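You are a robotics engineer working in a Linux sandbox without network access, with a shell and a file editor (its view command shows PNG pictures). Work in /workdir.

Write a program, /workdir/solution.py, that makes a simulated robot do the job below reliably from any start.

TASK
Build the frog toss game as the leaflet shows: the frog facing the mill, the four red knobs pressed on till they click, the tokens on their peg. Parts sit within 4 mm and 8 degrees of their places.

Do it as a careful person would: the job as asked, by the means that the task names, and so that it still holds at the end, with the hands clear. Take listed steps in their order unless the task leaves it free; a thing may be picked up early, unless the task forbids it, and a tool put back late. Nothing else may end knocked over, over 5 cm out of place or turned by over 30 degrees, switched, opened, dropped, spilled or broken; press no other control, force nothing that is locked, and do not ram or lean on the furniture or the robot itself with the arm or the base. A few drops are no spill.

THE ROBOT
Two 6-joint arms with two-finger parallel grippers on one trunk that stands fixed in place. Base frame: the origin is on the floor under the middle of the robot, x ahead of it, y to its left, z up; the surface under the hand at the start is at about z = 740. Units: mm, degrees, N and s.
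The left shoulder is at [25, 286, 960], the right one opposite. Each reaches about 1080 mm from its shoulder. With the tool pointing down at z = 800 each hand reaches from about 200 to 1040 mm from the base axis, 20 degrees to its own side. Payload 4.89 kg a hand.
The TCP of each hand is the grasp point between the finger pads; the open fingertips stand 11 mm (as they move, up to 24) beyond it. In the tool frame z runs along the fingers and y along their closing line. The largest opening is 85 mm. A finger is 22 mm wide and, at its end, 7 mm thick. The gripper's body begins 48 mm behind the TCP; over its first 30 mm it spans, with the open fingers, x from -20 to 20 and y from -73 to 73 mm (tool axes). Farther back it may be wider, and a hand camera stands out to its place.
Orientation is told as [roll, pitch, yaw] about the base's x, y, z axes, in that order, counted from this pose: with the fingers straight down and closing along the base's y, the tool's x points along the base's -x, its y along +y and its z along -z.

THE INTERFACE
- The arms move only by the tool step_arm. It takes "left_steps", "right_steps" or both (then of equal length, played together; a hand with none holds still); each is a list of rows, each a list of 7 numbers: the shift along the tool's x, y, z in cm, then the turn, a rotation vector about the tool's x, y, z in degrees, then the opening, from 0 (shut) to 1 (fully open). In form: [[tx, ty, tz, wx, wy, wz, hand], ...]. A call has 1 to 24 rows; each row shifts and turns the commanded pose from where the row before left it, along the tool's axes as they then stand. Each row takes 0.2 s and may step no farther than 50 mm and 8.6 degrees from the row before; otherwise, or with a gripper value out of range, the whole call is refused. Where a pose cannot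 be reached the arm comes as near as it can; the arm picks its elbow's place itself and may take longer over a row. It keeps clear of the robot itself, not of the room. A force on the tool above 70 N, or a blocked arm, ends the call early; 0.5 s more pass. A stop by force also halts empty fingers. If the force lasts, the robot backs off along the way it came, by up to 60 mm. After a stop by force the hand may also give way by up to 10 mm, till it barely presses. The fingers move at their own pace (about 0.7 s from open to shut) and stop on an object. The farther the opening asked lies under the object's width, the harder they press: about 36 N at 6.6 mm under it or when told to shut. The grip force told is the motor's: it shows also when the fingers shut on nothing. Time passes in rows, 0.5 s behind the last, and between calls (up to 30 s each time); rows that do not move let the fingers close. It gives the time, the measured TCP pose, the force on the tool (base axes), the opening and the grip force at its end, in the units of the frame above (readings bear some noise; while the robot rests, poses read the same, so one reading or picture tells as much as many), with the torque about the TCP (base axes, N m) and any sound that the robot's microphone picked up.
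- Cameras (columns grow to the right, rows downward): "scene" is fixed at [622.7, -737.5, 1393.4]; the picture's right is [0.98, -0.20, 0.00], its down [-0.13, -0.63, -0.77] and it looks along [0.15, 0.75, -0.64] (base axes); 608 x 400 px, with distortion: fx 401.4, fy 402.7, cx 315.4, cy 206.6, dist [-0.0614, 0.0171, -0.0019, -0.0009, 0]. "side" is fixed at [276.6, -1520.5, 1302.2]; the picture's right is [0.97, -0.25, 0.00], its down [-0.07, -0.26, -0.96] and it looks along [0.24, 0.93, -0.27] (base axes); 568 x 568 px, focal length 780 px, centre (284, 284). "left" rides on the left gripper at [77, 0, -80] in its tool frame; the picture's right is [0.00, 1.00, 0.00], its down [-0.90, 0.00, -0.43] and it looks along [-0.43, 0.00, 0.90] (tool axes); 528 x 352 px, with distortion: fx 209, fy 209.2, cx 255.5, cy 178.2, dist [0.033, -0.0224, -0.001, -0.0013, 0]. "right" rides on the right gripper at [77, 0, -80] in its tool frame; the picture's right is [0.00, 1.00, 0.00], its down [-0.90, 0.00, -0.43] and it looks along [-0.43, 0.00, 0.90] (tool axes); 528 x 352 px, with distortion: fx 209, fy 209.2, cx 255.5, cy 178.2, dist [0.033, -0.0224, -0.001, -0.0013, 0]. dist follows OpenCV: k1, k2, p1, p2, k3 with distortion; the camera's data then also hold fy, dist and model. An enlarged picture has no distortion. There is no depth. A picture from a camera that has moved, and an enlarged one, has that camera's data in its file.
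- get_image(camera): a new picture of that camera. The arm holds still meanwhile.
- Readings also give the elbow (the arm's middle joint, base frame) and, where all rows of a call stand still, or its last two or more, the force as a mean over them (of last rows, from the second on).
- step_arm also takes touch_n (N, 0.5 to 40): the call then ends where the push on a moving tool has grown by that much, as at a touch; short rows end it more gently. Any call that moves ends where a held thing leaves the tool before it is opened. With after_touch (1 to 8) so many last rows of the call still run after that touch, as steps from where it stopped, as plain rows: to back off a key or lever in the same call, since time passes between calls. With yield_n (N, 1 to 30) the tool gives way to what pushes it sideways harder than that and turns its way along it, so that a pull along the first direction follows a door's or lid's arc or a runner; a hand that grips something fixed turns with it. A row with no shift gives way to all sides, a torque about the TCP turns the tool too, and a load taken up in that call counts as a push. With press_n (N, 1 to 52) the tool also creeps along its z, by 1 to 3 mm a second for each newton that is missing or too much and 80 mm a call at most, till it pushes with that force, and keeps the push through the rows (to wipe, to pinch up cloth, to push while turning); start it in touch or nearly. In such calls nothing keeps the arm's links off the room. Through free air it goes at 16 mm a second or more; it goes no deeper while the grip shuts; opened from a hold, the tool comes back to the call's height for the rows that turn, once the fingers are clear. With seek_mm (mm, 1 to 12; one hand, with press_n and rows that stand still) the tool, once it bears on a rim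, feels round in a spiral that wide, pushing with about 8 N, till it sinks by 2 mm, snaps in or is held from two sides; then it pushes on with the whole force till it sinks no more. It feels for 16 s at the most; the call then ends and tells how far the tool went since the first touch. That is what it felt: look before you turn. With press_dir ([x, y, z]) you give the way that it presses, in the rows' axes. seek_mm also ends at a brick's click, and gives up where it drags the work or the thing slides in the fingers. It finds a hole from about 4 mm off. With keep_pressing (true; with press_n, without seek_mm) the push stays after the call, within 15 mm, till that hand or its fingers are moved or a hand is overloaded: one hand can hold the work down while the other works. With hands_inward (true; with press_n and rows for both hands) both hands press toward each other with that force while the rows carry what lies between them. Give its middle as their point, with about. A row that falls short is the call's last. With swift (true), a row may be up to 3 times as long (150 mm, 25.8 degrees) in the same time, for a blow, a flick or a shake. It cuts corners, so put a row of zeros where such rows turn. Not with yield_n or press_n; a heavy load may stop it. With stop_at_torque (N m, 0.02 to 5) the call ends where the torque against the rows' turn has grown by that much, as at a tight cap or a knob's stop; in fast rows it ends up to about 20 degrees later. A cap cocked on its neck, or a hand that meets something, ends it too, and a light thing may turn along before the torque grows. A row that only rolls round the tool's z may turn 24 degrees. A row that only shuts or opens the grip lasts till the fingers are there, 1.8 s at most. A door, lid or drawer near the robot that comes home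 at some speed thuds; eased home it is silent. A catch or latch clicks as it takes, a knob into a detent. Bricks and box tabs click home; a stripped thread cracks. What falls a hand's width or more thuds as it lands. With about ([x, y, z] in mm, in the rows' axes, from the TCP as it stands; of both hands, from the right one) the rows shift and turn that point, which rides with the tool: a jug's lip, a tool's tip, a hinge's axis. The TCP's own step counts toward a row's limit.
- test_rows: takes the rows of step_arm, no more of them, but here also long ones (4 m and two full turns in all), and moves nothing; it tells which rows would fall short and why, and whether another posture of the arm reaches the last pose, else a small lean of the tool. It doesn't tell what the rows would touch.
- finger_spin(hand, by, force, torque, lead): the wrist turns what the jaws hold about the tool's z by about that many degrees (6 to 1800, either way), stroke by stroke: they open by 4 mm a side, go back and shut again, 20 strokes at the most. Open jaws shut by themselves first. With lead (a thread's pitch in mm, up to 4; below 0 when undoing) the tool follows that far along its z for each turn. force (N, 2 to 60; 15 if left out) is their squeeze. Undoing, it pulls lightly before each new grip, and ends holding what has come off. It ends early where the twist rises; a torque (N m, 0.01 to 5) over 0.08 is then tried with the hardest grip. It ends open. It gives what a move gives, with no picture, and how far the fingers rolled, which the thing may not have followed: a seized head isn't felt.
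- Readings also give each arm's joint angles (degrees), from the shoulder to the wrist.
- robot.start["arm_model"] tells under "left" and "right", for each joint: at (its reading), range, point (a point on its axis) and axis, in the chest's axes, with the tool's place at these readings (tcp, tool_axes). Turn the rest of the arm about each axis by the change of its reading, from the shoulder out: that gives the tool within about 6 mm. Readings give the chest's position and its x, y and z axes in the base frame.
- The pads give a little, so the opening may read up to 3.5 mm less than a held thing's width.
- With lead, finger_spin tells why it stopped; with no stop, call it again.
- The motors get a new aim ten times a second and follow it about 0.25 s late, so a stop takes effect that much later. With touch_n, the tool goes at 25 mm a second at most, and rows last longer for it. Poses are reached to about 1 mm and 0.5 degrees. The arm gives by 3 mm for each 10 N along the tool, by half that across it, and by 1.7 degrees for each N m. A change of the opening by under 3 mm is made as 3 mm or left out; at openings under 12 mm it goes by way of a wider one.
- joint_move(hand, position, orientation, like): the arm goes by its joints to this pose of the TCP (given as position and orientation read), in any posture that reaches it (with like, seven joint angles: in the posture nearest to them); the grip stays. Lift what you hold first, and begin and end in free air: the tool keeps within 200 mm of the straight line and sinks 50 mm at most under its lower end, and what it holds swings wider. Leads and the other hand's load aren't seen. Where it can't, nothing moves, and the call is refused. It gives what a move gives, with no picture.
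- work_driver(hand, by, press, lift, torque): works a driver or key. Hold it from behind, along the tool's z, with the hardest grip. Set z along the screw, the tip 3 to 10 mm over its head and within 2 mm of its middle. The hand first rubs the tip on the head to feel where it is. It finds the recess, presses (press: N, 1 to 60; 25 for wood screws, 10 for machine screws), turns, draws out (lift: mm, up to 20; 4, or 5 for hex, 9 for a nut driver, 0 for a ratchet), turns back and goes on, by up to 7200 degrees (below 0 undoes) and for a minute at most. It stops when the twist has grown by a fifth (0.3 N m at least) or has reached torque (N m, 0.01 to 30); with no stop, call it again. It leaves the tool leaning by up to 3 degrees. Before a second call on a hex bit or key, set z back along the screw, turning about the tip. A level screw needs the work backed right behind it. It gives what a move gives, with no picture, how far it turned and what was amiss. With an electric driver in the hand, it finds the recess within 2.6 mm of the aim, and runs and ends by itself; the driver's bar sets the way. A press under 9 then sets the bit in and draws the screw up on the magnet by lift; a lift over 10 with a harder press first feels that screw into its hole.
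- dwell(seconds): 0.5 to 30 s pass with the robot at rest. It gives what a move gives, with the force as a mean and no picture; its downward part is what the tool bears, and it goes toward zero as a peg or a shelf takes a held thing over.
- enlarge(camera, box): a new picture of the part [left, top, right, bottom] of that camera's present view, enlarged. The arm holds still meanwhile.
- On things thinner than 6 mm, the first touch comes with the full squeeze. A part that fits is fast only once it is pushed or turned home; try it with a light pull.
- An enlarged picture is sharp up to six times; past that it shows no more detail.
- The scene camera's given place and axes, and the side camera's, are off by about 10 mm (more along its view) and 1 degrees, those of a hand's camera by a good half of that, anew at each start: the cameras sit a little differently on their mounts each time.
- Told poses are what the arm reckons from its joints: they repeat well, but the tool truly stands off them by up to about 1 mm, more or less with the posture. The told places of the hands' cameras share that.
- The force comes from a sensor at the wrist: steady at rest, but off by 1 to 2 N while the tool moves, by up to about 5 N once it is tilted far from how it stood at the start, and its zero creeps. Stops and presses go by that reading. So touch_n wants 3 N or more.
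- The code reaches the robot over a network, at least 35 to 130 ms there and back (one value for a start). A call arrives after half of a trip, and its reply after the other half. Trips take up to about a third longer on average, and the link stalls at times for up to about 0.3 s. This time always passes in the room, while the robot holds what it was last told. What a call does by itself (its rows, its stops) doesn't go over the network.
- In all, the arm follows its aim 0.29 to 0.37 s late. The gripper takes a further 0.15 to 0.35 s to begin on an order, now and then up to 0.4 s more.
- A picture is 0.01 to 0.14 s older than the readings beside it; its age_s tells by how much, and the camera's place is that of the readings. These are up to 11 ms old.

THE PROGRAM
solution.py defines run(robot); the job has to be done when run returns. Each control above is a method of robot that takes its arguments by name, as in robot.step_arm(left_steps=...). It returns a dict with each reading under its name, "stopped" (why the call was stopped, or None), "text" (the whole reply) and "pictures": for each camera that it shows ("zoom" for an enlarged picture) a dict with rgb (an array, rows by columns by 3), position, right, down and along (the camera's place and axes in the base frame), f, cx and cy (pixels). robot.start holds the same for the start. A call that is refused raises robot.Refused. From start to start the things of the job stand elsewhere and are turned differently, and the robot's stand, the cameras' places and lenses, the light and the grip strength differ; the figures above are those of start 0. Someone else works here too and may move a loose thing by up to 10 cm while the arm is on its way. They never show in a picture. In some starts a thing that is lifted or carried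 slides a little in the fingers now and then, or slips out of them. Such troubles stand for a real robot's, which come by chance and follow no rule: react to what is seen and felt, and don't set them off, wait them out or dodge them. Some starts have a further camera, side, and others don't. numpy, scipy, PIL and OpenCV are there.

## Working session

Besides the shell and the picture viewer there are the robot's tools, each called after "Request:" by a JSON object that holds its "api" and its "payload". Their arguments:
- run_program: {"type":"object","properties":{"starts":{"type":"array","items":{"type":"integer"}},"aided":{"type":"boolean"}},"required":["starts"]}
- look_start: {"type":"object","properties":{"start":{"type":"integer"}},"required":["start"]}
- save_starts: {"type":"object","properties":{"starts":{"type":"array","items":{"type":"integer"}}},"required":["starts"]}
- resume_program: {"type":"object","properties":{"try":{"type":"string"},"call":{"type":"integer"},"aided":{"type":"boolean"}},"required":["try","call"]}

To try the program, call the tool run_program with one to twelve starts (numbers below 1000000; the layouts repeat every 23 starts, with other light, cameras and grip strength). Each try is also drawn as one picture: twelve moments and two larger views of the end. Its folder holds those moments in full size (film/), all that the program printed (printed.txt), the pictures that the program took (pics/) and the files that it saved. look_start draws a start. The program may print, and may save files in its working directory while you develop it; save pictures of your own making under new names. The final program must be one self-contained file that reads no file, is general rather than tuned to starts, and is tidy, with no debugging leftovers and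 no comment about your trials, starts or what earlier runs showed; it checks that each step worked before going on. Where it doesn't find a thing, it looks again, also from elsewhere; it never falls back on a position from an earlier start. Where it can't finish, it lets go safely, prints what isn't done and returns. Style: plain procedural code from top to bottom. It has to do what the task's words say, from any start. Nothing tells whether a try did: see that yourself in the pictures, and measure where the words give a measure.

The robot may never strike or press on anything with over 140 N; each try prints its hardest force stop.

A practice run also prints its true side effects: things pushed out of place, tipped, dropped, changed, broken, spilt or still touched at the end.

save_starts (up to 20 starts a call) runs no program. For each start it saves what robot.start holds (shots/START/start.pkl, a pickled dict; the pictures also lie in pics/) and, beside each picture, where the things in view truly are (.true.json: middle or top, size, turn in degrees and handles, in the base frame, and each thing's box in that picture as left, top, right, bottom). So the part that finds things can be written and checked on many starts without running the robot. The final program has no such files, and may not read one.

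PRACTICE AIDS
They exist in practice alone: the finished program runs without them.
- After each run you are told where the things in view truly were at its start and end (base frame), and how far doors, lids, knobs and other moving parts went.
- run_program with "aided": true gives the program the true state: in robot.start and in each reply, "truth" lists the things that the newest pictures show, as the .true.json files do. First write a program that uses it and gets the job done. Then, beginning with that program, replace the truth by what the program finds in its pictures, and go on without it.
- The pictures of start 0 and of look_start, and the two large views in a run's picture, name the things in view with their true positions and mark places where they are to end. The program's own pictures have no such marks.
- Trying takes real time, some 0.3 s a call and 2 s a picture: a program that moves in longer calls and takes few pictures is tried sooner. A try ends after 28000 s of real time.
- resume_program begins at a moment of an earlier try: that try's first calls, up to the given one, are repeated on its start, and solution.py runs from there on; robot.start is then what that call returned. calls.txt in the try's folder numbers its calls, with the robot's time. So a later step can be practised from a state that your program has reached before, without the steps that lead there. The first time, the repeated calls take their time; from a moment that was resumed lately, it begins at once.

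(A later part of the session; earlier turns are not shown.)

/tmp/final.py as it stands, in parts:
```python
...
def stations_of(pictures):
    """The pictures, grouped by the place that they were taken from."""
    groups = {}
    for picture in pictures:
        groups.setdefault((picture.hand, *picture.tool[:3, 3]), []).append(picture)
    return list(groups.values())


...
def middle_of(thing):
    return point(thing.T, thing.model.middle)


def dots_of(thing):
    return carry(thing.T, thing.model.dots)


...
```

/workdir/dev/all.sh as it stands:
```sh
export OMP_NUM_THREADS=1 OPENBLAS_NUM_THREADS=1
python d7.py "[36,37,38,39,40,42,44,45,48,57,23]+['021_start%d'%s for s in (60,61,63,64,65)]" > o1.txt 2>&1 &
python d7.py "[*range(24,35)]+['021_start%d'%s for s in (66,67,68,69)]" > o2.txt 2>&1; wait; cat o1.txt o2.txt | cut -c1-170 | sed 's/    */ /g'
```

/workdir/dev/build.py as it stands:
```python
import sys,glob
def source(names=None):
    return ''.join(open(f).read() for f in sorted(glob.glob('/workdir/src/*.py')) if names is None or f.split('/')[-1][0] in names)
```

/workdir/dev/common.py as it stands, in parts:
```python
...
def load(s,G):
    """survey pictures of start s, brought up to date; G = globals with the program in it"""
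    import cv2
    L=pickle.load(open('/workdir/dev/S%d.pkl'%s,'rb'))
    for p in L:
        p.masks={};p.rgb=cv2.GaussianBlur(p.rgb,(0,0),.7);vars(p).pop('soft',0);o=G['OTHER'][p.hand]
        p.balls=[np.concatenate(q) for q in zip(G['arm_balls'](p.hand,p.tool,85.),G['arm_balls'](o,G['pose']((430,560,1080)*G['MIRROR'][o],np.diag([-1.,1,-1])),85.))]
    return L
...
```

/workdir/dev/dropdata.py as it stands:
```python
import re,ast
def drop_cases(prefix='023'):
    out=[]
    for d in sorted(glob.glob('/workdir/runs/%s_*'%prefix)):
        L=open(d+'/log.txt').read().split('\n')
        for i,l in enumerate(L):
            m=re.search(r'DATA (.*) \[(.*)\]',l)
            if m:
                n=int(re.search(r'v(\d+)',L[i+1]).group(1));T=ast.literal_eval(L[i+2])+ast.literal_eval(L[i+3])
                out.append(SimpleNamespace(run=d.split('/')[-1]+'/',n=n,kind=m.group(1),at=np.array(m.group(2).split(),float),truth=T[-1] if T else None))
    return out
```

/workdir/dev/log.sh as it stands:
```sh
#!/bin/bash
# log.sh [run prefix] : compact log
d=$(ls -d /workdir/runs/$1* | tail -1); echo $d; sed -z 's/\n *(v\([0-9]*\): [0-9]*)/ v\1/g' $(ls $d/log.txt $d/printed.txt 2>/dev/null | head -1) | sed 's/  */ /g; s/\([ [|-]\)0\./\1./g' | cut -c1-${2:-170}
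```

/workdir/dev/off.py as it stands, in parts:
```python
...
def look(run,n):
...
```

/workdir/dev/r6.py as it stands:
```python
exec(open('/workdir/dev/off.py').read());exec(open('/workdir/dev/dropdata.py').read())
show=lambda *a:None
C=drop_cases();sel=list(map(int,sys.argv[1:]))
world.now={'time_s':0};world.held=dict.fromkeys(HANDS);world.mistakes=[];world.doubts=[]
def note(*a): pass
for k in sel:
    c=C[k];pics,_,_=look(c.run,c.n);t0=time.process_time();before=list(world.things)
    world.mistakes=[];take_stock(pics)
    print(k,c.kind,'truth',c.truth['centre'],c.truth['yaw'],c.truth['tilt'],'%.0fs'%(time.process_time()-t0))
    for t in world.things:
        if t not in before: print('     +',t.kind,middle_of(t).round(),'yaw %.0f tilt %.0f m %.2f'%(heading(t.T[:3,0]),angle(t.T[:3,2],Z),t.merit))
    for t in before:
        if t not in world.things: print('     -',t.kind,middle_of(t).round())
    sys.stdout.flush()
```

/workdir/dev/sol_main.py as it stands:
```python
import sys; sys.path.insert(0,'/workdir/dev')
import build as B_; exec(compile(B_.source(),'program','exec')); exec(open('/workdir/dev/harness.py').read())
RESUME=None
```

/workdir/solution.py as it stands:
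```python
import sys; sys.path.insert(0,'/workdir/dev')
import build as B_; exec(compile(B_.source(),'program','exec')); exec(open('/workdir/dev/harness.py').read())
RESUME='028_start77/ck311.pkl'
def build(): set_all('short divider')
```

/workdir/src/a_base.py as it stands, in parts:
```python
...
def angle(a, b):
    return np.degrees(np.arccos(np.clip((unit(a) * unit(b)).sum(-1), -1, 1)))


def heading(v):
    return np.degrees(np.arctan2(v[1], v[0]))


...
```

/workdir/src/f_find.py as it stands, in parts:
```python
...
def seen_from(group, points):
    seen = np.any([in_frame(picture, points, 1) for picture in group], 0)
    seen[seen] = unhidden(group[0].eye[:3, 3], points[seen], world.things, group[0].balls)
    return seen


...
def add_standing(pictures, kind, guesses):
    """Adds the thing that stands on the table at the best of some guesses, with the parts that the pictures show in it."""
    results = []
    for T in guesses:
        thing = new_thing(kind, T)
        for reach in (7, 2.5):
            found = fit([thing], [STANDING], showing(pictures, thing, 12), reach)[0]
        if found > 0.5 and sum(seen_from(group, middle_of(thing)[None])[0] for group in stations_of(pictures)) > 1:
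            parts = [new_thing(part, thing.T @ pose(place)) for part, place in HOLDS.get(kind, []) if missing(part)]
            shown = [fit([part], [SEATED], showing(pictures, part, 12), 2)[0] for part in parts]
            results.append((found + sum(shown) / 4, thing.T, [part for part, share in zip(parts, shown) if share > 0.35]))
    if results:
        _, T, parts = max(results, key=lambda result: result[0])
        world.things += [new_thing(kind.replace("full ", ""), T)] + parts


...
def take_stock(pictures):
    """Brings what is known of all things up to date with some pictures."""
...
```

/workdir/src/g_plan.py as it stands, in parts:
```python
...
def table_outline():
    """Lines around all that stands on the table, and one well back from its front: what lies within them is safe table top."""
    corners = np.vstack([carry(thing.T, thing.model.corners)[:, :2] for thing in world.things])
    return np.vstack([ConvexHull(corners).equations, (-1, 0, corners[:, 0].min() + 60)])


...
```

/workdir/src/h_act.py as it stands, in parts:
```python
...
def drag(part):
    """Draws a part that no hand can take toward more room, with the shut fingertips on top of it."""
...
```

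Request:
{"api": "resume_program", "payload": {"try": "028_start77", "call": 311}}

```text
start 77: the program crashed; ended at 319 s after 0 calls; force stops 0; side effects: none; picture: runs/029_start77/film.png
truly, at the start (base frame, mm): green game cabinet middle [733.0, 226.0, 776.0], turned 11.0 degrees; long divider middle [904.0, 481.0, 767.0], turned -75.0 degrees; short divider middle [861.0, 470.0, 767.0], turned -75.0 degrees; cream game deck middle [644.0, 521.0, 763.0], turned -104.0 degrees; green back board middle [835.0, -105.0, 790.0], turned -90.0 degrees; brass frog middle [755.0, 94.0, 759.0], turned 96.0 degrees; black mill post middle [727.0, -326.0, 762.0], turned -136.0 degrees; blue bridge middle [904.0, 0.0, 747.0], turned -126.0 degrees; black mill post middle [648.0, 76.0, 762.0], turned 25.0 degrees; blue bridge middle [705.0, -283.0, 768.0], turned 7.0 degrees; red paddle mill middle [754.0, -215.0, 770.0], turned -149.0 degrees; brass token middle [573.0, -30.0, 769.0], turned -90.0 degrees; brass token middle [573.0, -105.0, 769.0], turned -90.0 degrees; brass token middle [573.0, -180.0, 769.0], turned -90.0 degrees; red corner knob middle [778.0, -89.0, 765.0], turned 21.0 degrees; red corner knob middle [516.0, -229.0, 749.0], turned 1.0 degrees
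truly, at the end (base frame, mm): green game cabinet middle [733.0, 226.0, 776.0], turned 11.0 degrees; long divider middle [733.0, 227.0, 767.0], turned -169.0 degrees; short divider middle [789.0, 358.0, 757.0], turned 4.0 degrees; cream game deck middle [644.0, 521.0, 763.0], turned -104.0 degrees; green back board middle [835.0, -105.0, 790.0], turned -90.0 degrees; brass frog middle [755.0, 94.0, 759.0], turned 96.0 degrees; black mill post middle [727.0, -326.0, 762.0], turned -136.0 degrees; blue bridge middle [904.0, 0.0, 747.0], turned -126.0 degrees; black mill post middle [648.0, 76.0, 762.0], turned 25.0 degrees; blue bridge middle [705.0, -283.0, 768.0], turned 7.0 degrees; red paddle mill middle [754.0, -215.0, 770.0], turned -149.0 degrees; brass token middle [573.0, -30.0, 769.0], turned -90.0 degrees; brass token middle [573.0, -105.0, 769.0], turned -90.0 degrees; brass token middle [573.0, -180.0, 769.0], turned -90.0 degrees; red corner knob middle [778.0, -89.0, 765.0], turned 21.0 degrees; red corner knob middle [516.0, -229.0, 749.0], turned 1.0 degrees
Traceback (most recent call last):
  File "program", line 2247, in run
KeyError: 'left'
```

```bash
cd /workdir; ls runs/028_start77 | head -30 | tr '\n' ' '; ls runs/028_start77/pics | head -5; cat runs/028_start77/pics/000_left.json | head -40 | tr -d '\n '
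```

```text
calls.txt ck114.pkl ck122.pkl ck176.pkl ck195.pkl ck257.pkl ck265.pkl ck311.pkl ck357.pkl ck403.pkl film film.png log.txt pics printed.txt solution.py v001.pkl v002.pkl v003.pkl v004.pkl v005.pkl v006.pkl v007.pkl v008.pkl v009.pkl v010.pkl v011.pkl v012.pkl v013.pkl v014.pkl 000_left.json
000_left.png
000_right.json
000_right.png
000_scene.json
{"position":[494.0,224.9,1072.4],"right":[-0.0004,1.0,-0.0016],"down":[0.9028,0.001,0.4299],"along":[0.4299,-0.0013,-0.9028],"f":209.0,"cx":255.5,"cy":178.2,"fy":209.2,"dist":[0.033,-0.0224,-0.001,-0.0013,0],"model":"radial","age_s":0.121}
```

```bash
cd /workdir; cat >> dev/harness.py <<'E'
plain_run=run
def run(robot):
    if RESUME:
        import json;v=json.load(open('/workdir/runs/'+RESUME.split('/')[0]+'/pics/000_left.json'))
        robot.start.setdefault('pictures',{})['left']=dict(v,rgb=np.zeros((352,528,3)))
    plain_run(robot)
E
```

```text
(no output)
```

Request:
{"api": "resume_program", "payload": {"try": "028_start77", "call": 311}}

```text
start 77: the program ran to its end; ended at 843 s after 395 calls; force stops 0; side effects: none; picture: runs/030_start77/film.png
truly, at the start (base frame, mm): green game cabinet middle [733.0, 226.0, 776.0], turned 11.0 degrees; long divider middle [904.0, 481.0, 767.0], turned -75.0 degrees; short divider middle [861.0, 470.0, 767.0], turned -75.0 degrees; cream game deck middle [644.0, 521.0, 763.0], turned -104.0 degrees; green back board middle [835.0, -105.0, 790.0], turned -90.0 degrees; brass frog middle [755.0, 94.0, 759.0], turned 96.0 degrees; black mill post middle [727.0, -326.0, 762.0], turned -136.0 degrees; blue bridge middle [904.0, 0.0, 747.0], turned -126.0 degrees; black mill post middle [648.0, 76.0, 762.0], turned 25.0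 degrees; blue bridge middle [705.0, -283.0, 768.0], turned 7.0 degrees; red paddle mill middle [754.0, -215.0, 770.0], turned -149.0 degrees; brass token middle [573.0, -30.0, 769.0], turned -90.0 degrees; brass token middle [573.0, -105.0, 769.0], turned -90.0 degrees; brass token middle [573.0, -180.0, 769.0], turned -90.0 degrees; red corner knob middle [778.0, -89.0, 765.0], turned 21.0 degrees; red corner knob middle [516.0, -229.0, 749.0], turned 1.0 degrees
truly, at the end (base frame, mm): green game cabinet middle [733.0, 226.0, 776.0], turned 11.0 degrees; long divider middle [733.0, 226.0, 767.0], turned -169.0 degrees; short divider middle [733.0, 226.0, 767.0], turned -79.0 degrees; cream game deck middle [644.0, 521.0, 763.0], turned -104.0 degrees; green back board middle [835.0, -105.0, 790.0], turned -90.0 degrees; brass frog middle [755.0, 94.0, 759.0], turned 96.0 degrees; black mill post middle [727.0, -326.0, 762.0], turned -136.0 degrees; blue bridge middle [904.0, 0.0, 747.0], turned -126.0 degrees; black mill post middle [648.0, 76.0, 762.0], turned 25.0 degrees; blue bridge middle [705.0, -283.0, 768.0], turned 7.0 degrees; red paddle mill middle [754.0, -215.0, 770.0], turned -149.0 degrees; brass token middle [573.0, -30.0, 769.0], turned -90.0 degrees; brass token middle [573.0, -105.0, 769.0], turned -90.0 degrees; brass token middle [573.0, -180.0, 769.0], turned -90.0 degrees; red corner knob middle [778.0, -89.0, 765.0], turned 21.0 degrees; red corner knob middle [516.0, -229.0, 749.0], turned 1.0 degrees
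Setback: the short divider lies where no hand can take it.
Setback: the short divider could not be gripped.
Setback: the short divider could not be gripped.
Setback: the short divider had to be drawn out.
Setback: the short divider had to be drawn out.
Setback: the short divider had to be drawn out.
Not done: deck, knob, frog, back board, post, mill, bridge, token
calls 706 cpu 79 mem 243 6 troubles: 334 the short divider lies where no hand can take it; 408 the short divider could not be gripped; 480 the short divider could not be gripped; 559 the short divider had to be drawn out; 629 the short divider had to be drawn out; 701 the short divider had to be drawn out
```

```bash
cd /workdir; dev/log.sh 030_start77 230 | head -60
```

```text
/workdir/runs/030_start77
--- call 311 cpu 1 mem 117
 334 touch short divider left [ .05 .18 -2.76 | .10 .10 .10] [.5, -.7, -.2]
 334 TROUBLE the short divider lies where no hand can take it
 379 stock short divider[788. 361. 743.] t90 m1.20 missing [] v1
--- call 362 cpu 14 mem 153
 379 PLAN short divider left aside to [ 689. -125. 759.] t90 cost 57.9 width 38 tilts 0 0 [788. 361. 743.]
 401 hover short divider left found .89 [ .32 -.30 -.11 | .33 .37 -.05] open 57.0 v2
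 404 shut gap 57.6 of 38.0 [-.17 .18 14.58 | .14 -.19 -.17] [-.5, .3, 1.1]
 408 TROUBLE the short divider could not be gripped
 451 stock short divider[788. 361. 743.] t90 m1.20 missing [] v3
--- call 416 cpu 26 mem 165
 451 PLAN short divider left aside to [ 689. -125. 759.] t90 cost 61.9 width 38 tilts 0 0 [788. 361. 743.]
 473 hover short divider left found .91 [ .33 .09 -.26 |-.13 .20 .01] open 57.0 v4
 476 shut gap 57.6 of 38.0 [ .13 .08 14.95 | .05 -.11 -.14] [-.8, -.5, .5]
 480 TROUBLE the short divider could not be gripped
 527 stock short divider[788. 361. 743.] t90 m1.30 missing [] v5
--- call 471 cpu 39 mem 165
 554 touch short divider left [ .35 .26 -.26 |-.10 -.03 .00] [-1.6, -.6, 3.5]
 558 dragged short divider [777.85 365.14 746. ] [731.1 365.1 769.5] 
 559 TROUBLE the short divider had to be drawn out
 600 stock short divider[741. 361. 743.] t89 m1.46 missing [] v6
--- call 522 cpu 51 mem 165
 624 touch short divider left [ .00 .35 -.26 |-.14 .14 .10] [-.1, -.8, .2]
 627 dragged short divider [749.9 367.75 746. ] [704.2 355.7 769.2] 
 629 TROUBLE the short divider had to be drawn out
 670 stock short divider[696. 349. 743.] t89 m1.43 missing [] v7
--- call 574 cpu 63 mem 165
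 696 touch short divider left [ .92 -.14 -.16 |-.22 -.01 .30] [-.3, -.9, .4]
 699 dragged short divider [685.08 352.54 746. ] [638.5 351.5 769.4] 
 701 TROUBLE the short divider had to be drawn out
 738 stock short divider[648. 348. 743.] t90 m1.38 missing [] v8
--- call 624 cpu 75 mem 165
 738 PLAN short divider left across to [643. 12. 837.] t47 cost 9.2 width 38 tilts 0 45 [648. 348. 743.]
 756 hover short divider left found .95 [ .19 -.19 -.04 | .10 .22 -.02] open 62.0 v9
 762 shut gap 38.1 of 38.0 [-.38 -.07 .19 |-.00 -.15 .06] [-.2, -.5, .2]
 771 look [.79] [ .33 -.22 6.79 |-.11 4.47 .12] v10
 778 shut gap 6.1 of 6.0 [-.13 -.18 .61 | .02 -.02 .16] [-.8, -2.4, -.7]
--- call 643 cpu 76 mem 165
 796 look [.9 .64] [ .13 .03 -.20 |-.03 -.16 -.08] [-.34 -.05 -.00 |-.00 -.00 -.02] v11
 799 look [.91 .64] [-.11 -.09 .08 | .12 .00 .08] [ .02 -.11 -.00 | .00 -.00 .02] v12
 817 entry 0 False [-.53 .36 -4.29 | .20 -.26 .19] [-.5, -1.9, -.8]
 817 look [.89 .64] [-.04 .08 -.29 | .06 .02 .06] [-.16 .03 -.00 | .00 -.00 -.00] v13
 826 look [.92 .69] [ .14 -.08 .11 |-.01 -.14 -.06] [ .08 -.05 -.00 | .00 -.00 -.02] v14
 826 foot [.7 .5] [-1.4, -2.3, 3.3]
 831 SET short divider .96 [-.08 -.60 -.14 |-.14 -.04 .10] [.7 .1] v15
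```

View /workdir/runs/030_start77/film.png

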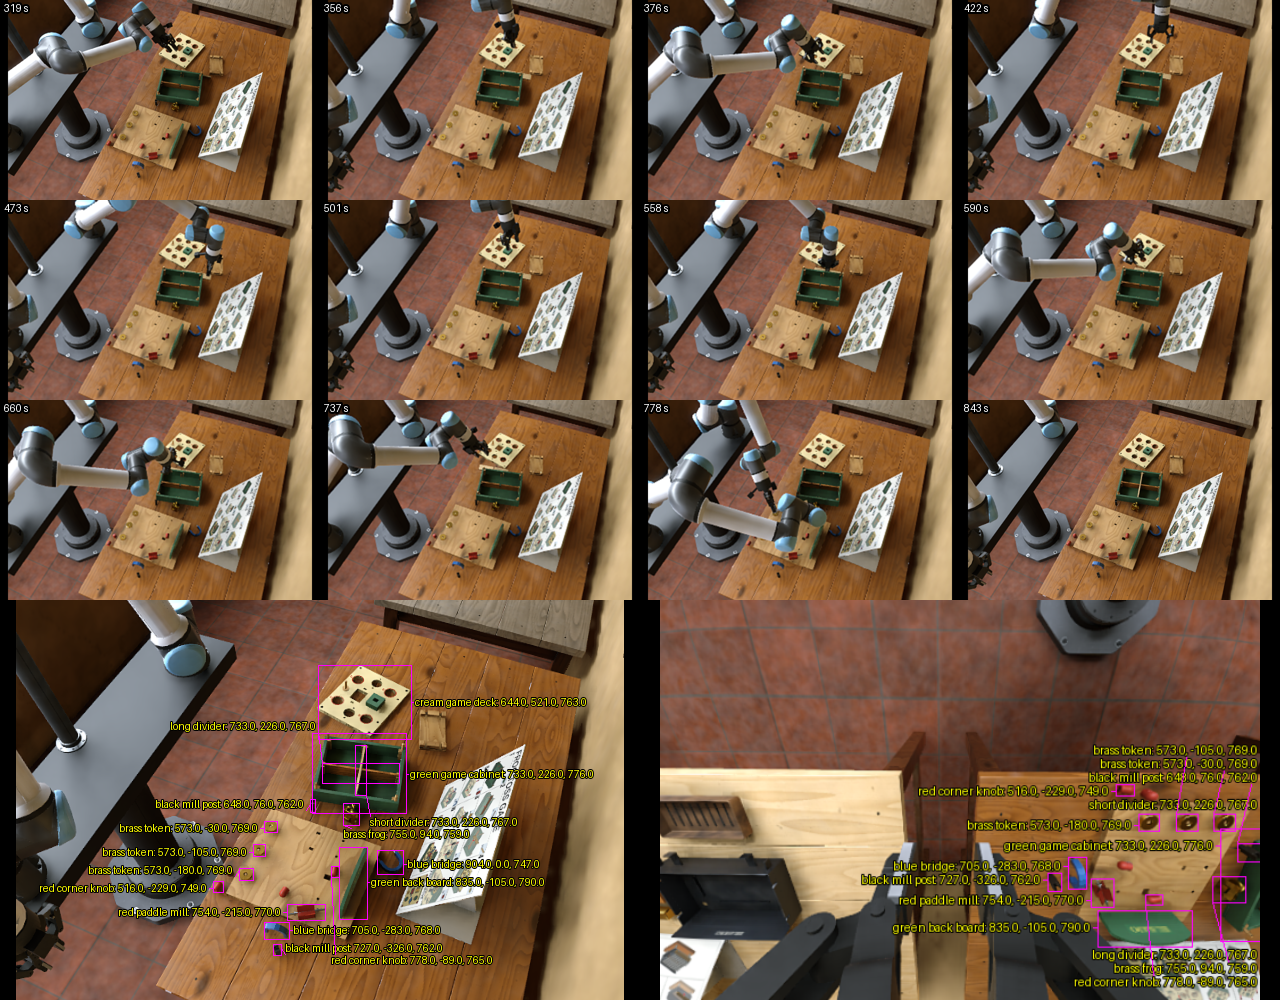

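```bash
cd /workdir/dev; time bash all.sh > all_new.txt 2>&1; cat all_new.txt | head -120
```

```text
start 36 L13 27s mem 243 missing [] []
start 37 L14 40s mem 248 missing [] [(0.89, 0.01, 'frog')]
start 38 L15 29s mem 253 missing [] []
start 39 L16 29s mem 253 missing [] []
start 40 L17 36s mem 253 missing [] [(0.92, 0.0, 'frog'), (1.07, 0.32, 'mill')]
start 42 L19 36s mem 253 missing [] [(0.95, 0.01, 'post')]
start 44 L21 28s mem 253 missing [] []
start 45 L22 28s mem 253 missing [] []
start 48 L2 31s mem 253 missing [] []
start 57 L11 29s mem 253 missing [] []
start 23 L0 22s mem 253 missing [] []
start 021_start60 L14 43s mem 289 missing [] [(0.81, 0.01, 'frog')]
 knob [ 796.9 -460. 752.6] d 3.2 tilt 0/0 yaw 67/-74.0 low 740.0 <<<
 knob [ 850.2 -368.5  765.8] d 3.8 tilt 86/88 yaw 164/70.0 low 756.0 <<<
start 021_start61 L15 28s mem 289 missing [] []
start 021_start63 L17 33s mem 289 missing [] []
start 021_start64 L18 28s mem 289 missing [] []
start 021_start65 L19 26s mem 289 missing [] []
start 24 L1 27s mem 213 missing ['leaflet'] []
start 25 L2 39s mem 227 missing [] [(0.91, 0.01, 'frog')]
start 26 L3 26s mem 227 missing ['leaflet'] []
start 27 L4 31s mem 227 missing ['leaflet'] [(0.94, 0.0, 'post')]
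start 28 L5 26s mem 227 missing [] []
 knob [790.7 -17.3 749.6] d 0.8 tilt 94/88 yaw -3/11.0 low 740.0 <<<
start 29 L6 36s mem 227 missing ['leaflet'] [(0.92, 0.0, 'frog')]
start 30 L7 25s mem 227 missing [] []
start 31 L8 25s mem 227 missing [] []
start 32 L9 29s mem 227 missing [] []
start 33 L10 44s mem 227 missing [] [(0.92, 0.01, 'frog'), (0.92, 0.0, 'post'), (0.9, 0.01, 'post')]
 knob [ 677.2 -403.3  750.3] d 1.8 tilt 84/88 yaw -44/133.0 low 739.9 <<<
start 34 L11 27s mem 227 missing ['leaflet'] []
start 021_start66 L20 32s mem 290 missing [] []
start 021_start67 L21 41s mem 290 missing [] [(0.95, 0.0, 'frog')]
start 021_start68 L22 29s mem 290 missing [] []
start 021_start69 L0 30s mem 300 missing [] []
real	8m17.881s
user	15m51.011s
sys	0m3.356s
```

```bash
cd /workdir; dev/log.sh 028_start76 170 | sed -n 36,120p | grep -v '^---' | head -70
```

```text
 316 look [.87 .76] [-2.96 -.14 2.40 | .38 -.38 -.06] [-1.34 .35 -.00 | .00 -.00 -.03] v13
 318 look [.89 .72] [-.06 .10 -.26 |-.01 .01 -.01] [-.10 .03 -.00 | .00 -.00 -.01] v14
 332 entry 0 False [ .34 .16 -5.12 | .02 .13 .26] [.6, .7, .8]
 332 look [.89 .72] [ .01 -.06 -.06 |-.06 -.06 .02] [-.06 .09 -.00 | .00 -.00 .03] v15
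 340 look [.89 .7 ] [-.38 .17 .11 |-.03 .24 -.02] [ .59 -.11 -.00 | .00 -.00 -.08] v16
 340 foot [.3 .9] [.6, -.6, .9]
 344 SET short divider .96 [-.14 .24 .90 | .02 -.02 -.01] [.3 .9] v17
 344 PLAN deck left seat cost 2.3 width 44 tilts 0 0 [688. 423. 763.]
 355 hover deck left found .82 [ .23 .24 .15 | .11 -.13 .01] open 68.0 v18
 362 shut gap 44.0 of 44.0 [-.02 .41 -.11 |-.12 -.17 -.12] [.6, .6, .6]
 366 TEST DROP deck 7 of 9 [730. 172. 850.]
 367 TROUBLE the deck was dropped for a test
 416 borne cabinet .15
 416 game now at [737.07 130.22 739.99] from [737.07 130.22 739.99]
 416 stock missing ['deck'] v19
 506 borne cabinet .36
 506 game now at [737.07 130.22 739.99] from [737.07 130.22 739.99]
 506 borne frog .50
 506 borne deck .42
 506 stock deck[737. 134. 837.] t0 m0.90 missing [] v20
 506 PLAN deck left seat cost 2.3 width 44 tilts 0 0 [737. 134. 837.]
 544 hover deck left found .36 [-.04 -.04 .04 |-.08 -.08 .04] open 68.0 v21
 558 hover deck left found .43 [ .10 -.41 -.01 |-.01 -.13 .01] open 68.0 v22
 558 TROUBLE the deck is not where it was
 600 borne cabinet .17
 600 game now at [737.07 130.22 739.99] from [737.07 130.22 739.99]
 600 stock missing ['deck'] v23
 699 borne cabinet .30
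 699 game now at [737.07 130.22 739.99] from [737.07 130.22 739.99]
 699 borne frog .50
 699 borne deck .44
 699 stock deck[737. 134. 837.] t0 m0.75 missing [] v24
 699 PLAN deck left seat cost 2.3 width 44 tilts 0 0 [737. 134. 837.]
 730 hover deck left found .36 [-.90 -.02 -.13 |-.23 -.17 .05] open 68.0 v25
 745 hover deck left found .42 [-.42 -.43 -.08 |-.07 -.10 .04] open 68.0 v26
 745 TROUBLE the deck is not where it was
 795 borne cabinet .19
 795 game now at [737.07 130.22 739.99] from [737.07 130.22 739.99]
 795 borne deck .49
 795 stock deck[1077. 227. 763.] t0 m1.00 missing [] v27
 795 TROUBLE the deck lies where no hand can take it
 832 stock deck[1085. 253. 763.] t0 m1.00 missing [] v28
 832 TROUBLE the deck lies where no hand can take it
 864 stock deck[1079. 278. 763.] t0 m1.00 missing [] v29
 864 TROUBLE the deck lies where no hand can take it
 889 stock deck[1087. 241. 763.] t0 m1.00 missing [] v30
 889 TROUBLE the deck lies where no hand can take it
 920 stock deck[1080. 273. 763.] t0 m1.00 missing [] v31
 920 TROUBLE the deck lies where no hand can take it
 941 stock missing ['deck'] v32
 1015 borne cabinet .32
 1015 game now at [737.07 130.22 739.99] from [737.07 130.22 739.99]
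 1015 borne deck .41
 1015 stock deck[738. 134. 837.] t0 m0.58 missing [] v33
 1015 PLAN deck left seat cost 2.3 width 44 tilts 0 0 [738. 134. 837.]
 1048 hover deck left found .37 [-.48 -.22 -.24 |-.07 -.13 .04] open 68.0 v34
 1063 hover deck left found .43 [-.31 -.40 -.36 | .04 -.07 .02] open 68.0 v35
 1063 TROUBLE the deck is not where it was
 1114 borne cabinet .19
 1114 game now at [737.07 130.22 739.99] from [737.07 130.22 739.99]
 1114 stock missing ['deck'] v36
 1216 borne cabinet .23
 1216 game now at [737.07 130.22 739.99] from [737.07 130.22 739.99]
 1216 borne frog .47
 1216 stock missing ['deck'] v37
 1303 borne cabinet .30
 1303 game now at [737.07 130.22 739.99] from [737.07 130.22 739.99]
 1303 borne frog .47
 1303 stock missing ['deck'] v38
 1396 borne cabinet .30
```

```bash
cd /workdir; export OMP_NUM_THREADS=1; python - <<'E'
def sub(p,a,b):
    s=open(p).read();assert s.count(a)==1,(p,a,s.count(a));open(p,'w').write(s.replace(a,b))
sub('src/f_find.py',"sum(seen_from(group, middle_of(thing)[None])[0] for group in stations_of(pictures)) > 1:","sum(seen_from(group, dots_of(thing)).mean() > 0.2 for group in stations_of(pictures)) > 1:")
E
cat > dev/s7.py <<'E'
exec(open('/workdir/dev/off.py').read())
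show=lambda *a:None
world.now={'time_s':0};world.held=dict.fromkeys(HANDS);world.mistakes=[];world.doubts=[]
for n in sys.argv[3:]:
    pics,new,_=look(sys.argv[1],int(n));world.things=[t for t in world.things if t not in new and (t.kind!=sys.argv[2])];t0=time.time()
    world.table=table_outline();print('v',n,[ (t.kind,[round(seen_from(g,dots_of(t)).mean(),2) for g in stations_of(pics)]) for t in new])
    before=list(world.things);take_stock(pics)
    for t in world.things:
        if t not in before: print('     +',t.kind,middle_of(t).round(),'yaw %.0f tilt %.0f m %.2f'%(heading(t.T[:3,0]),angle(t.T[:3,2],Z),t.merit),'%.0fs'%(time.time()-t0))
E
(python dev/s7.py 028_start76 deck 19 20 23 > /tmp/d1.txt 2>&1 & python dev/s7.py 028_start76 deck 27 28 30 > /tmp/d2.txt 2>&1; wait); cut -c1-200 /tmp/d1.txt /tmp/d2.txt
```

```text
v 19 []
    0    borne cabinet 0.16
    0 game now at [737.07 130.22 739.99] from [737.07 130.22 739.99]
    0 stock deck[737. 134. 836.] t0 m1.32 missing []
     + deck [737. 134. 836.] yaw -91 tilt 0 m 1.32 11s
v 20 [('deck', [np.float64(1.0), np.float64(0.15), np.float64(0.44), np.float64(0.99), np.float64(0.4), np.float64(0.61), np.float64(1.0), np.float64(0.0), np.float64(0.0), np.float64(0.59), np.float6
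    0    borne cabinet 0.37
    0 game now at [737.07 130.22 739.99] from [737.07 130.22 739.99]
    0    borne frog 0.49
    0 stock deck[737. 134. 837.] t0 m1.29 missing []
     + deck [737. 134. 837.] yaw -91 tilt 0 m 1.29 13s
v 23 []
    0    borne cabinet 0.18
    0 game now at [737.07 130.22 739.99] from [737.07 130.22 739.99]
    0 stock deck[737. 134. 836.] t0 m1.30 missing []
     + deck [737. 134. 836.] yaw -91 tilt 0 m 1.30 15s
v 27 [('deck', [np.float64(0.0), np.float64(0.15), np.float64(0.15), np.float64(0.15), np.float64(0.0), np.float64(0.15), np.float64(0.15), np.float64(0.0)])]
    0    borne cabinet 0.19
    0 game now at [737.07 130.22 739.99] from [737.07 130.22 739.99]
    0 stock deck[737. 134. 836.] t0 m1.29 missing []
     + deck [737. 134. 836.] yaw -91 tilt 0 m 1.29 11s
v 28 [('deck', [np.float64(0.05), np.float64(0.08), np.float64(0.13)])]
    0 stock missing ['deck']
v 30 [('deck', [np.float64(0.05), np.float64(0.11), np.float64(0.13)])]
    0 stock missing ['deck']
```

```bash
cd /workdir/dev; export OMP_NUM_THREADS=1; (python d7.py "[24,26,27,29,34]" > /tmp/d1.txt 2>&1 & python r6.py $(seq 0 25) > /tmp/d2.txt 2>&1; wait); cut -c1-200 /tmp/d1.txt /tmp/d2.txt
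```

```text
start 24 L1 29s mem 220 missing [] []
start 26 L3 27s mem 231 missing [] []
start 27 L4 29s mem 231 missing [] [(0.94, 0.0, 'post')]
start 29 L6 39s mem 231 missing [] [(0.92, 0.0, 'frog')]
start 34 L11 27s mem 231 missing [] []
0 long divider truth [859.0, 221.0, 779.0] 167.0 95 11s
     + long divider [861. 220. 781.] yaw -13 tilt 95 m 0.95
1 short divider truth [774.0, 154.0, 779.0] -43.0 105 23s
     + long divider [860. 221. 779.] yaw -13 tilt 95 m 1.28
     + short divider [774. 155. 780.] yaw -43 tilt 104 m 1.39
     + deck [787. 566. 763.] yaw -70 tilt 0 m 1.00
     - deck [741. 481. 763.]
2 deck truth [786.0, 566.0, 763.0] -70.0 0 22s
     + deck [786. 567. 763.] yaw -70 tilt 0 m 1.00
3 short divider truth [650.0, 123.0, 789.0] -178.0 15 12s
     + short divider [649. 124. 790.] yaw 2 tilt 15 m 1.39
4 long divider truth [812.0, 317.0, 759.0] -93.0 0 21s
     + long divider [812. 317. 759.] yaw 87 tilt 0 m 1.23
5 back board truth [685.0, -104.0, 768.0] -89.0 90 27s
     + back board [ 685. -104.  768.] yaw 91 tilt 90 m 1.66
     + long divider [630. 121. 786.] yaw 2 tilt 165 m 0.94
6 long divider truth [956.0, 360.0, 780.0] -124.0 90 10s
     + long divider [956. 360. 780.] yaw -124 tilt 90 m 1.28
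7 short divider truth [856.0, 339.0, 794.0] -83.0 16 23s
     + long divider [957. 359. 780.] yaw 56 tilt 90 m 1.26
     + short divider [856. 338. 795.] yaw 97 tilt 16 m 1.40
8 deck truth [775.0, 363.0, 797.0] 140.0 13 34s
     + deck [775. 362. 797.] yaw 140 tilt 13 m 1.25
     + long divider [990. 345. 753.] yaw 71 tilt 123 m 1.29
9 long divider truth [855.0, 274.0, 759.0] -50.0 0 11s
     + long divider [855. 274. 759.] yaw 130 tilt 0 m 1.13
10 short divider truth [800.0, 244.0, 803.0] -81.0 33 21s
     + long divider [800. 244. 804.] yaw 99 tilt 147 m 1.08
11 deck truth [759.0, 150.0, 829.0] -161.0 17 31s
     + deck [759. 150. 828.] yaw -161 tilt 17 m 1.26
12 long divider truth [868.0, 428.0, 779.0] -85.0 0 10s
     + long divider [868. 429. 779.] yaw 95 tilt 0 m 1.23
13 short divider truth [757.0, 278.0, 759.0] -136.0 0 19s
     + long divider [868. 429. 779.] yaw 95 tilt 0 m 1.14
     + short divider [756. 278. 760.] yaw 44 tilt 0 m 1.23
14 deck truth [674.0, 116.0, 827.0] -106.0 7 33s
     + deck [674. 117. 827.] yaw -106 tilt 7 m 1.33
15 short divider truth [744.0, 130.0, 788.0] 0.0 14 10s
     + short divider [744. 131. 789.] yaw 180 tilt 14 m 1.10
16 long divider truth [716.0, 188.0, 797.0] -116.0 106 19s
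     + long divider [715. 188. 798.] yaw 64 tilt 105 m 1.15
     + short divider [744. 130. 789.] yaw 180 tilt 15 m 1.03
17 back board truth [822.0, -117.0, 760.0] -92.0 90 46s
     + back board [ 822. -117.  760.] yaw 88 tilt 90 m 1.40
     + knob [ 882. -564.  749.] yaw 83 tilt 89 m 0.89
     - knob [ 778. -200.  765.]
18 short divider truth [809.0, 422.0, 743.0] -48.0 90 9s
     + short divider [809. 421. 743.] yaw -48 tilt 90 m 1.46
19 long divider truth [755.0, 239.0, 790.0] 7.0 13 20s
     + long divider [754. 238. 790.] yaw -173 tilt 13 m 1.33
     + short divider [809. 422. 743.] yaw 132 tilt 90 m 1.42
20 back board truth [740.0, -63.0, 772.0] -136.0 105 43s
     + back board [739. -64. 772.] yaw 44 tilt 105 m 1.70
     + knob [754. -95. 765.] yaw 9 tilt 87 m 1.19
     - knob [778. -89. 766.]
21 long divider truth [936.0, 414.0, 779.0] -76.0 0 10s
     + long divider [936. 413. 779.] yaw -76 tilt 0 m 1.21
22 short divider truth [824.0, 257.0, 783.0] -127.0 77 22s
     + long divider [936. 413. 778.] yaw 104 tilt 0 m 0.93
     + short divider [824. 256. 783.] yaw 53 tilt 78 m 1.43
23 deck truth [793.0, 283.0, 829.0] -95.0 9 24s
     + deck [793. 282. 828.] yaw -95 tilt 9 m 1.10
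Traceback (most recent call last):
  File "/workdir/dev/r6.py", line 7, in <module>
    c=C[k];pics,_,_=look(c.run,c.n);t0=time.process_time();before=list(world.things)
      ~^^^
IndexError: list index out of range
```

```bash
cd /workdir; grep -c "slipped" runs/*/log.txt runs/*/printed.txt | grep -v ":0"
```

```text
runs/022_start71/log.txt:3
runs/028_start78/log.txt:1
runs/022_start71/printed.txt:1
runs/028_start78/printed.txt:1
```

```bash
cd /workdir; cp dev/sol_main.py solution.py
```

```text
(no output)
```

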